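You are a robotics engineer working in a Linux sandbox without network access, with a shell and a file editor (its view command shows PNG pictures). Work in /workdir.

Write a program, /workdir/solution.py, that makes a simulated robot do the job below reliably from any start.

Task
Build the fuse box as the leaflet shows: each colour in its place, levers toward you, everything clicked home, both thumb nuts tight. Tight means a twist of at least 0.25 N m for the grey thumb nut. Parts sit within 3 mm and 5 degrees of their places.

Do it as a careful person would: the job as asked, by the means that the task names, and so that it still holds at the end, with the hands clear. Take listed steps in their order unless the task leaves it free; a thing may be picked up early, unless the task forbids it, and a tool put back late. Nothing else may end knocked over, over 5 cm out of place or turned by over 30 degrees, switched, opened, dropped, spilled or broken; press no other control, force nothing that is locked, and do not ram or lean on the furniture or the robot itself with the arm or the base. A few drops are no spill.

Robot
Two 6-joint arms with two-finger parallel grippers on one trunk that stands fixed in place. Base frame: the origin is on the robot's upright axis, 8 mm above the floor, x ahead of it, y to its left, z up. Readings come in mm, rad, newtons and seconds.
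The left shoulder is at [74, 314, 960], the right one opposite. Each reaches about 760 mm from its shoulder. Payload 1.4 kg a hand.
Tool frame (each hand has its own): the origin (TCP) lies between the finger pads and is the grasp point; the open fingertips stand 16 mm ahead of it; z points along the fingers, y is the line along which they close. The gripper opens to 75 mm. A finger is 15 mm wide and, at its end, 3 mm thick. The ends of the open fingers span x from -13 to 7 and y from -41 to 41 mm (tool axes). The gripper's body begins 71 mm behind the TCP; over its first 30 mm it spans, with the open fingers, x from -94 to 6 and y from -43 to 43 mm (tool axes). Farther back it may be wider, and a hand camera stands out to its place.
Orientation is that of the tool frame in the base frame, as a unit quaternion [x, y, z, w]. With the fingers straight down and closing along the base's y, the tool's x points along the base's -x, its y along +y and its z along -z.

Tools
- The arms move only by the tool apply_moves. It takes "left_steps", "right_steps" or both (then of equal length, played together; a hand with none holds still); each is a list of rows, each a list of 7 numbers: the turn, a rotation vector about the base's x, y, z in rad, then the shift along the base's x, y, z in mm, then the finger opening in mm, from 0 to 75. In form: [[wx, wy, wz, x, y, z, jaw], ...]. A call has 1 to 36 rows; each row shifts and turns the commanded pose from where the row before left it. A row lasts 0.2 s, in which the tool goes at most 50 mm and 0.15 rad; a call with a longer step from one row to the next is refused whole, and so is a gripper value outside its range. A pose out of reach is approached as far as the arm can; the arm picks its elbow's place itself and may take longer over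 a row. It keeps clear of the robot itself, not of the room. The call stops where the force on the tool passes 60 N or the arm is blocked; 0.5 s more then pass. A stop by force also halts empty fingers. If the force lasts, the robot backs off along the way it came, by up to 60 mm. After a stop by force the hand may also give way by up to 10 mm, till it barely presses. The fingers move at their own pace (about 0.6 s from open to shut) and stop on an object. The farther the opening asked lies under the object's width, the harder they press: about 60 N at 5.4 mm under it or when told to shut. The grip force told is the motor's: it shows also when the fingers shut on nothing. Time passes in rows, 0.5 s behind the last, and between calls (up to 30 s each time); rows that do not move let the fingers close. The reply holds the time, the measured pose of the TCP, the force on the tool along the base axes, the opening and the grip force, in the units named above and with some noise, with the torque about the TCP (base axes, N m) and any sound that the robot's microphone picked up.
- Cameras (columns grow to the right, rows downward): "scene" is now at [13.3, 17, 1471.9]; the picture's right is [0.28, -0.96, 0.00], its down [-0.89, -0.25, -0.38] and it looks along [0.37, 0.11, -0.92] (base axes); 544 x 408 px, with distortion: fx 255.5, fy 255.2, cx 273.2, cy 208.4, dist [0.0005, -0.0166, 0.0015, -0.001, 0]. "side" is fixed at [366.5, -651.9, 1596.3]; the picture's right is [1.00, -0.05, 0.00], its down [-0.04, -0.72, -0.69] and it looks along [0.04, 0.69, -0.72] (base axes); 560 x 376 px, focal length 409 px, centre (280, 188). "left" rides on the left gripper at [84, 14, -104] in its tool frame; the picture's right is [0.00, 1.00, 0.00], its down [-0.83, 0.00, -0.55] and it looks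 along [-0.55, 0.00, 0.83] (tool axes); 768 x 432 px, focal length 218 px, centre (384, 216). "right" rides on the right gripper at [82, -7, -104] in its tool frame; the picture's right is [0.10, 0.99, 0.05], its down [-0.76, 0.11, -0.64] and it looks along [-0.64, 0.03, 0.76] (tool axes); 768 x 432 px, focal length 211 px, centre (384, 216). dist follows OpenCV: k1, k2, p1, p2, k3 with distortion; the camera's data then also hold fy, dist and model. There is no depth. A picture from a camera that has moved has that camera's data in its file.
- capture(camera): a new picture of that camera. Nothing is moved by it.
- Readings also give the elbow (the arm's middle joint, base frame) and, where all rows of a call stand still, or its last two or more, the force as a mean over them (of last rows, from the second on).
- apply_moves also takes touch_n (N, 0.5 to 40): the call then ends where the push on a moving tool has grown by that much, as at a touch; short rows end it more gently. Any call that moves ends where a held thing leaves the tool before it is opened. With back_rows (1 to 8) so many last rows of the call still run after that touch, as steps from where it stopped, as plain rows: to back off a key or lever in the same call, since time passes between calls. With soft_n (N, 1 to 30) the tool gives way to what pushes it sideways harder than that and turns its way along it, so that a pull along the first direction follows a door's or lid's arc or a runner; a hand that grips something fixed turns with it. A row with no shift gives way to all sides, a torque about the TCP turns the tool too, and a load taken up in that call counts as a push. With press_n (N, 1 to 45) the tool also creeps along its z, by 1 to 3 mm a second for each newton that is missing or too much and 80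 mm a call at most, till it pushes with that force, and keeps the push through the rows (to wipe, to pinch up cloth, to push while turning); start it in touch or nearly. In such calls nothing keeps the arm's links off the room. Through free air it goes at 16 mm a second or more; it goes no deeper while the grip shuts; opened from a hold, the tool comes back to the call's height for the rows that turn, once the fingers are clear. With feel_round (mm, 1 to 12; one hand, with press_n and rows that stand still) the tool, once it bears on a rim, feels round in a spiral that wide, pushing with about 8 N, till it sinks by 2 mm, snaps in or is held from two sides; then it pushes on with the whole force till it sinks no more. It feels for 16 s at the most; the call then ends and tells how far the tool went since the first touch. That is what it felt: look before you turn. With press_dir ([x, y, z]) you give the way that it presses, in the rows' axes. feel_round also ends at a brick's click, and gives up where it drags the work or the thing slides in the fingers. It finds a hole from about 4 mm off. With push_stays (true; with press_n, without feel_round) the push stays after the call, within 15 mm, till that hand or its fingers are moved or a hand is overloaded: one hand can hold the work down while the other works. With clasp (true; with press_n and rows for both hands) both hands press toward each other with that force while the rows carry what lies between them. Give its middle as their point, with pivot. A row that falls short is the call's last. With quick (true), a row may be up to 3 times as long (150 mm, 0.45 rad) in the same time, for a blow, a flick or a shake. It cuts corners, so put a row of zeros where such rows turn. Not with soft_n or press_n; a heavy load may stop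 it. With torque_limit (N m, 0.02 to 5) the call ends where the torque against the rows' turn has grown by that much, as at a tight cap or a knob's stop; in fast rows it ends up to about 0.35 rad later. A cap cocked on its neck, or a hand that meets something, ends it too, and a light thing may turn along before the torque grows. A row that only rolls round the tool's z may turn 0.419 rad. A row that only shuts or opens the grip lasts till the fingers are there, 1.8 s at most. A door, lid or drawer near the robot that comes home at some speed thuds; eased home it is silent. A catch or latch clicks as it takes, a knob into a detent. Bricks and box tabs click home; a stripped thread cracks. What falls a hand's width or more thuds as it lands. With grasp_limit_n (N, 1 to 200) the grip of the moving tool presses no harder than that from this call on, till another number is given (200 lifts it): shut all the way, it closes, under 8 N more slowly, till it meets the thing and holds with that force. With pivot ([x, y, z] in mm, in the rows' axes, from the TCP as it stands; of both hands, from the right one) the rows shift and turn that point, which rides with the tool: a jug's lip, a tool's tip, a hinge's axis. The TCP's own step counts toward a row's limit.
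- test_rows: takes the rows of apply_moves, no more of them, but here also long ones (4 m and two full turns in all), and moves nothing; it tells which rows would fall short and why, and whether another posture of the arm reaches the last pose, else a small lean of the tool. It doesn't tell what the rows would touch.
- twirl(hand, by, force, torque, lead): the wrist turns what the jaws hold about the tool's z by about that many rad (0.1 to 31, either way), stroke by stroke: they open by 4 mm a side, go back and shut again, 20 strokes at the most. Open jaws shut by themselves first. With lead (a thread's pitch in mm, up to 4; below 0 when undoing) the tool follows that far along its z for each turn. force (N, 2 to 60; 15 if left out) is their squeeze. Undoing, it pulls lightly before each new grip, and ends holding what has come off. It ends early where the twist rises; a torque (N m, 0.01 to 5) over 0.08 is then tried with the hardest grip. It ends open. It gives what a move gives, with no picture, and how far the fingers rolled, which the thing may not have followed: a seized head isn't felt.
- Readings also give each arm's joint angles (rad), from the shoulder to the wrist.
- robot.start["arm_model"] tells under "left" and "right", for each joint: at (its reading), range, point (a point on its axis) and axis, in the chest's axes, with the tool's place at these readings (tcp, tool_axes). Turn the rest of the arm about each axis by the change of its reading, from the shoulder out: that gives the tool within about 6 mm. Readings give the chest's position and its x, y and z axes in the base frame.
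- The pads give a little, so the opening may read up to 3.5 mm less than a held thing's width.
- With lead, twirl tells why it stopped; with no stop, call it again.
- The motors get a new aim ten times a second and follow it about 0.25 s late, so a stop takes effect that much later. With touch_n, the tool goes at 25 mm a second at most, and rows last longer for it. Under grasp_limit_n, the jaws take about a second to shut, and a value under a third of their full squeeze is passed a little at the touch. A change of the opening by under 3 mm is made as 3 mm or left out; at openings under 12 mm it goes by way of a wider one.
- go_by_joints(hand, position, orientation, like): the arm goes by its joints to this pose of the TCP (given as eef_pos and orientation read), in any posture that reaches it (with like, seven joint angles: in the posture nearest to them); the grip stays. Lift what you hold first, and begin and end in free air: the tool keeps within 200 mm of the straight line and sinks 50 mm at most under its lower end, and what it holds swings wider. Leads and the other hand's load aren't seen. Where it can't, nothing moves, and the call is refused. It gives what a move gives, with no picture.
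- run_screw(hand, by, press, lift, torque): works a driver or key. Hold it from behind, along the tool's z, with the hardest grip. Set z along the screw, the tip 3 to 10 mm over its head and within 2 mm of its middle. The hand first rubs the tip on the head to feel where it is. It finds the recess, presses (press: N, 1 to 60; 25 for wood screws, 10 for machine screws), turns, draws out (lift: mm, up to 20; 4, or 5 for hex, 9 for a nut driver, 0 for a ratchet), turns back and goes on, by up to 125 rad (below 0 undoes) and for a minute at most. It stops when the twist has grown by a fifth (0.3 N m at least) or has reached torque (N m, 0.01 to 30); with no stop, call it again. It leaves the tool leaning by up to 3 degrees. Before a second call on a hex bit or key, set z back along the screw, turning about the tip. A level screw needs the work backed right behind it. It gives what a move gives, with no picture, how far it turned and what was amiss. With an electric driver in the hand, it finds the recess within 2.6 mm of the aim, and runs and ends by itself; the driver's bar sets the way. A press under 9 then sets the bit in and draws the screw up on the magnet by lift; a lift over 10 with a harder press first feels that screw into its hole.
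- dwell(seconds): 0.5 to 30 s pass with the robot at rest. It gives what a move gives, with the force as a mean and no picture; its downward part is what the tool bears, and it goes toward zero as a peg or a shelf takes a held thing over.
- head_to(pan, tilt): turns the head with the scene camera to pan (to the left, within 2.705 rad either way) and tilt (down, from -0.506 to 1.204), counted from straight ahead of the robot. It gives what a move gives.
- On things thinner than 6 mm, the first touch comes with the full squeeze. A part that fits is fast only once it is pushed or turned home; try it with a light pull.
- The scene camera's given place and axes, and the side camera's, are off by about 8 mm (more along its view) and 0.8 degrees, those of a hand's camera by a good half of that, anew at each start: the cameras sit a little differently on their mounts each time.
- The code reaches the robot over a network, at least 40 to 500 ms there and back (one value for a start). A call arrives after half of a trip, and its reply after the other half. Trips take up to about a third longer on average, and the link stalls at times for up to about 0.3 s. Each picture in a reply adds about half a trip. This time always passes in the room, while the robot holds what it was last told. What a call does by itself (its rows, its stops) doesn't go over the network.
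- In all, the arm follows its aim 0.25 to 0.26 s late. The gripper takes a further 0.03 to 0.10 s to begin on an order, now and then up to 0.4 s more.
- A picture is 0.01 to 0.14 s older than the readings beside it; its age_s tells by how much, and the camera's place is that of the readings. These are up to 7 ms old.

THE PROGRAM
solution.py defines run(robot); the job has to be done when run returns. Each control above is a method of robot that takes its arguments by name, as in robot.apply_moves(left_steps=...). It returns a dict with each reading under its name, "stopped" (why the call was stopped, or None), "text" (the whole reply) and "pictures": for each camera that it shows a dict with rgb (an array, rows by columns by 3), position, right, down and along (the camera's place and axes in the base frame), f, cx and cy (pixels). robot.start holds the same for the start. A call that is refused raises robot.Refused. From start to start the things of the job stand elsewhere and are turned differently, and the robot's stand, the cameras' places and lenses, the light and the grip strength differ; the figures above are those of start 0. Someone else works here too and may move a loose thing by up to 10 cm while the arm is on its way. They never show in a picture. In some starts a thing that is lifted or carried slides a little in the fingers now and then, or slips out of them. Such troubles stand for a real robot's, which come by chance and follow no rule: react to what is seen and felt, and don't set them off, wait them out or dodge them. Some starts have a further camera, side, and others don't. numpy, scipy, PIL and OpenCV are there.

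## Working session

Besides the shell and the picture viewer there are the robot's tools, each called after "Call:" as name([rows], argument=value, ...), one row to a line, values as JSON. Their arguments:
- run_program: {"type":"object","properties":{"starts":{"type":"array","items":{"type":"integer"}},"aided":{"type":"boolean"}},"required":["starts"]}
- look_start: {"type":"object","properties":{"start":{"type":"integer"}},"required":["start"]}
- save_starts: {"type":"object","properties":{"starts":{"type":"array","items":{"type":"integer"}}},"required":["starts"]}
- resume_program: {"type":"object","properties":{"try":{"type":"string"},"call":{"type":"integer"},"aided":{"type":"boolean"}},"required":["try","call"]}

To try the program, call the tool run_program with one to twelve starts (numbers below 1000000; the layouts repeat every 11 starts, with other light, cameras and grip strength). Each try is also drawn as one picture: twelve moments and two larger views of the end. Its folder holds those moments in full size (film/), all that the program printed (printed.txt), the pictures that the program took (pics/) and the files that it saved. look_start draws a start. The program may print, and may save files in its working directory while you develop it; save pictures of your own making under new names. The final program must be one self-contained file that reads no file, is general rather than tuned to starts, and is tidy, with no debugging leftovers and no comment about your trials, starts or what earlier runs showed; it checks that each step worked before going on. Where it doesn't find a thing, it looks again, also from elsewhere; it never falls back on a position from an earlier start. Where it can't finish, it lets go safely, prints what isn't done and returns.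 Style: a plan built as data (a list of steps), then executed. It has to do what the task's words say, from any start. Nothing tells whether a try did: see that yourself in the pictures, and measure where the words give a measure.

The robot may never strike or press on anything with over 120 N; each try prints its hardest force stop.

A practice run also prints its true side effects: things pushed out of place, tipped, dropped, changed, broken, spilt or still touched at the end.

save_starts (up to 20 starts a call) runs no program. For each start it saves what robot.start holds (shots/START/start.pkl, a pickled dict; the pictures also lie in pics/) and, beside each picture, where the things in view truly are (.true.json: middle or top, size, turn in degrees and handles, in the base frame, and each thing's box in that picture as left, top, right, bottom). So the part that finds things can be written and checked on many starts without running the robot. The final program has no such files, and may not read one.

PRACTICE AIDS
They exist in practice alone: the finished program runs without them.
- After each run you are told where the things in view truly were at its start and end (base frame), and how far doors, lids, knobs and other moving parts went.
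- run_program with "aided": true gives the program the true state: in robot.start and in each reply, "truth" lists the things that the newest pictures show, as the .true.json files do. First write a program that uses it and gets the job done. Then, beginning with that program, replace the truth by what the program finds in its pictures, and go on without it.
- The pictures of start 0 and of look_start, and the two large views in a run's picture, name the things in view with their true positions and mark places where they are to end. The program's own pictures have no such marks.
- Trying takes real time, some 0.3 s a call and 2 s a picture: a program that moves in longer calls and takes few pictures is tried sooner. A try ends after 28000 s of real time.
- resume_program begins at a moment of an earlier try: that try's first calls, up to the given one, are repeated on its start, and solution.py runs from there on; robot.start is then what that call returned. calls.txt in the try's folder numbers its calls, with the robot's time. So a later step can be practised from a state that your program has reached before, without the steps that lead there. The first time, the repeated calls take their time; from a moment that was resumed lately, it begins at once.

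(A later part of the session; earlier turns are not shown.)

View /workdir/v/ends035.png

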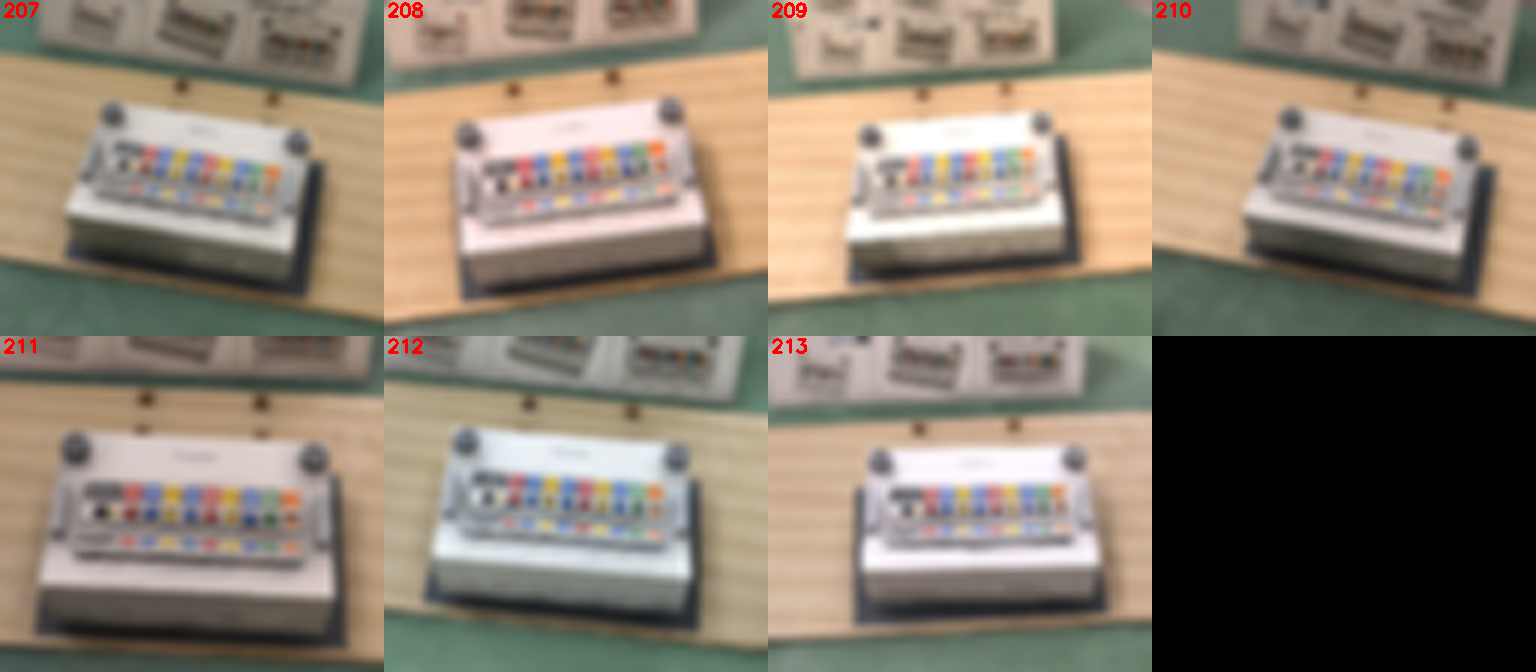

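View /workdir/v/last036.png

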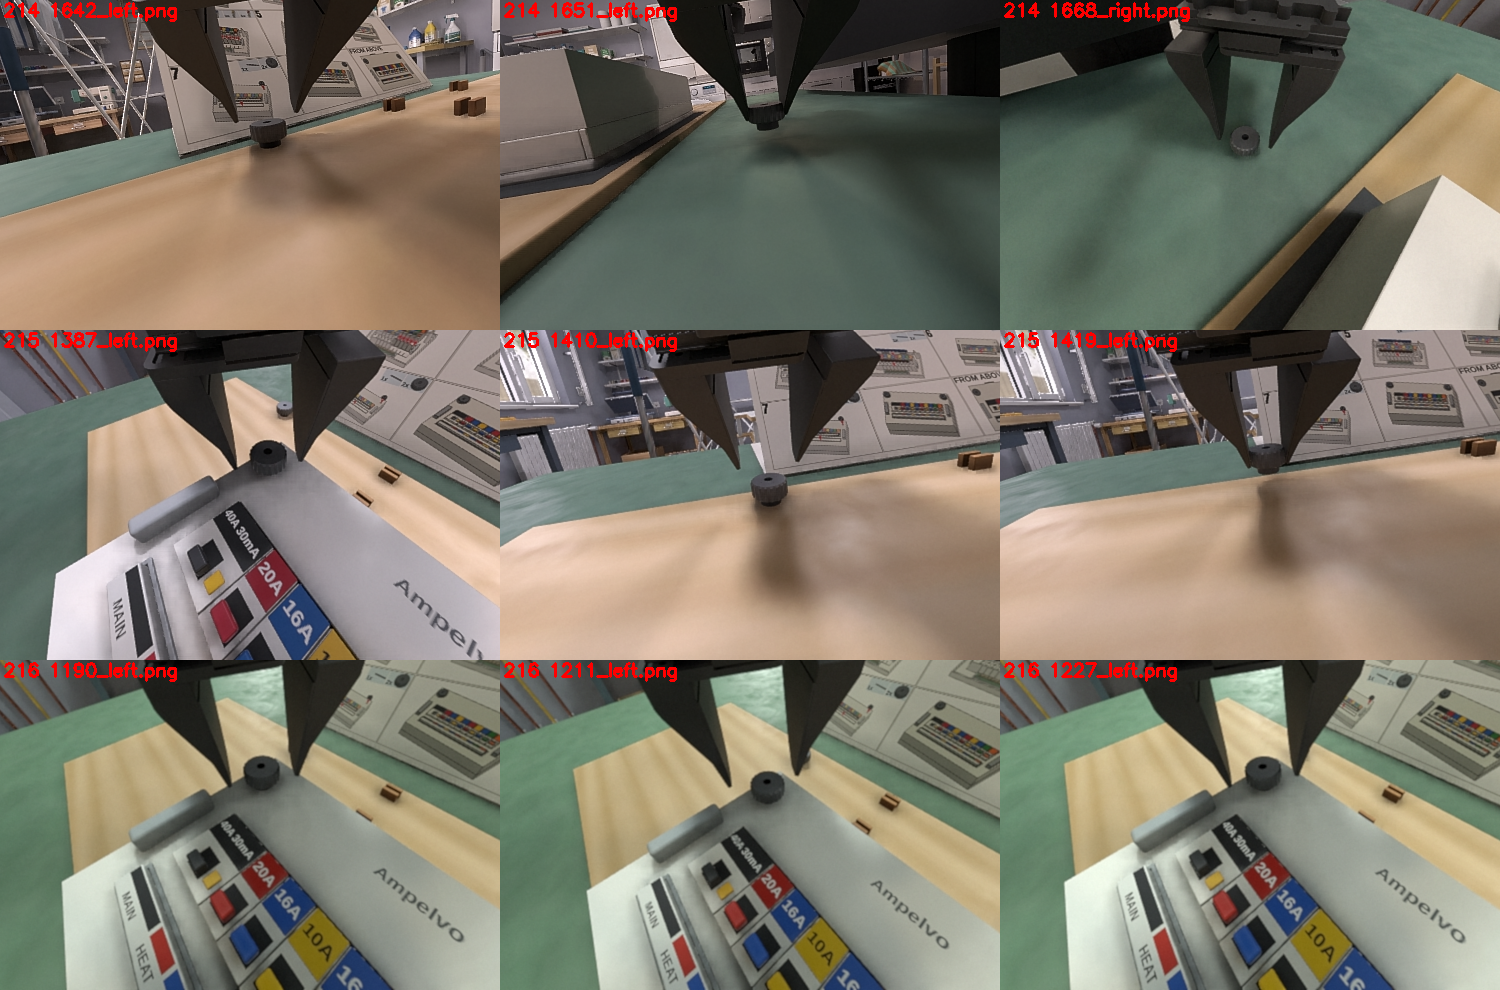

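View /workdir/runs/035_start210/film.png

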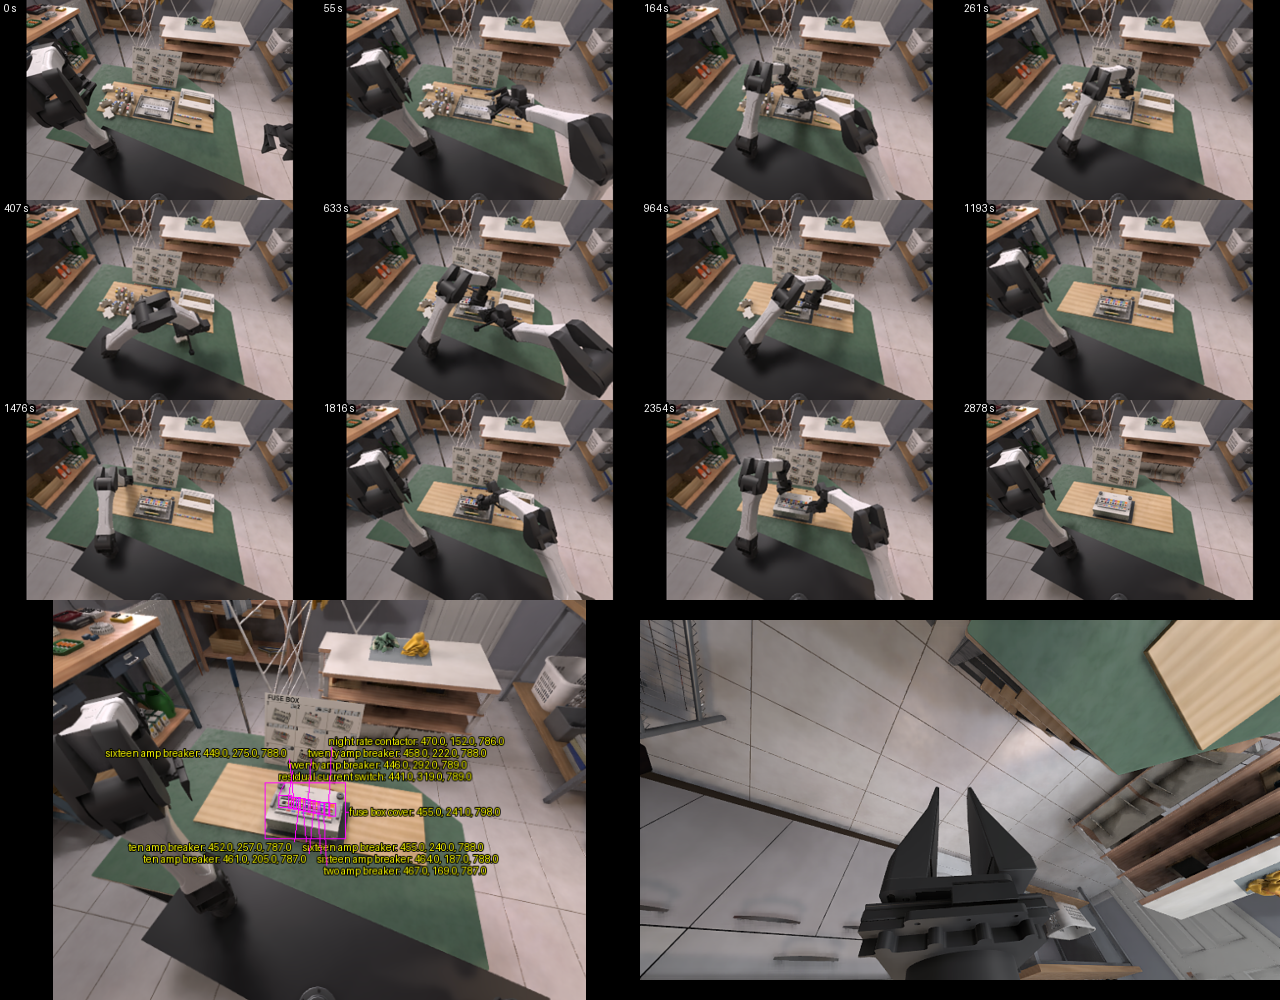

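```bash
cd /workdir; md5sum solution.py; python3 -m py_compile solution.py && echo compiles; grep -nE 'open\(|imwrite|imread|pickle|truth|np\.(load|save)' solution.py; grep -n 'print(' solution.py; grep -n -A26 '^PLAN' solution.py | head -40; ls runs | tail -4
```

```text
ad8b1083df17c31e2618d70197e4d2dd  solution.py
compiles
868:    def in_the_open(self, shape, poses, headroom=20):
938:        poses = poses[self.in_the_open(shape, poses)]
950:        scores = self.merit(shape, rests, found) - 2 * ~self.in_the_open(shape, found)
953:                if support > 0.1 and self.in_the_open(shape, T[None])[0]]
975:        poses = poses[self.in_the_open(shape, poses, 0)]
984:                 if support > 0.15 and self.in_the_open(shape, T[None], 0)[0]]
1064:    def in_the_open(self, shape, poses, headroom=20):
1629:    def _open(self, up):
1645:        return self._open(tuple(np.eye(3)[k] * np.sign(T[2, k]))) & (self.poses[:, :3, 2] @ T[2, :3] < -0.2)
2112:    def open(self, hand, width, **options):
2311:                    self.open(hand, 15)
2479:        self.open(hand, 0, grasp_limit_n=200)
2482:            self.open(hand, max(width, hand.width) + 9)
2544:        self.open(hand, 0)
2583:        self.open(hand, max(hand.width + 9, 15))
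2600:            self.open(hand, 0)
2609:        self.open(hand, hand.width + 20)
2632:        self.open(giver, giver.width + 12)
2766:        self.open(hand, 0)
2861:                self.open(hand, opening)
2884:            self.open(hand, 0, grasp_limit_n=force)
2889:            self.open(hand, opening)
2985:                self.open(hand, max(hand.width + 9, 15))
1764:    def footprint(self, place):
1774:        foot, axes = self.footprint(place), self.world.board.pose[:3, :2].T
1794:        foot, axes, centre = self.footprint(self.place), self.world.board.pose[:3, :2].T, shift(self.part.centre)
2902:                print(f'nut: tightened to {np.mean(twists[-2:]):.2f} N m')
2937:                print(f'{step.kind}: {trouble}')
3034:            print(f'{steps.pop(0).kind}: fitted')
3037:        print(trouble)
3038:    print('Not fitted: ' + ', '.join(step.kind for step in steps) if steps else 'The fuse box is built.')
3012:PLAN = [
3013-    Step('grommet', (-43.5, 80.25, 5), 20, release=8, push=(0, 0, 16.2)),
3014-    Step('grommet', (43.5, 80.25, 5), 20, release=8, push=(0, 0, 16.2)),
3015-    Step('earth bar', (0, EARTH_Y, 15.8), 12, push=(0, 0, 15), snaps=True, proud=3.5),
3016-    device_step('switch', -4.5),
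3017-    *[device_step(colour, slot) for slot, colour in enumerate(ROW[:-1], -3)],
3018-    device_step(ROW[-1], 5, entry=22),
3019-    Step('brown busbar', (0, -39.1, 48.8), 9, push=(0, 0, 11)),
3020-    Step('blue busbar', (0, 39.1, 48.8), 9, push=(0, 0, 11)),
3021-    Step('cover', (0, 0, 22.3), 19, push=(0, -30, 42.9), hinders='nut'),
3022-    Step('strip', (0, STRIP_Y, 65.2), 5, push=(0, 0, 9.8), snaps=True, proud=4.5, on='cover'),
3023-    Step('nut', (-STUD_X, STUD_Y, 65.2), 16, release=7, thread=7),
3024-    Step('nut', (STUD_X, STUD_Y, 65.2), 16, release=7, thread=7),
3025-]
3026-
3027-
3028-def run(robot):
3029-    fitter, steps = Fitter(robot), list(PLAN)
3030-    try:
3031-        fitter.find_kit()
3032-        fitter.survey()
3033-        while steps and fitter.bring(steps[0]):
3034-            print(f'{steps.pop(0).kind}: fitted')
3035-        fitter.withdraw()
3036-    except Setback as trouble:
3037-        print(trouble)
3038-    print('Not fitted: ' + ', '.join(step.kind for step in steps) if steps else 'The fuse box is built.')
035_start213
036_start214
036_start215
036_start216
```

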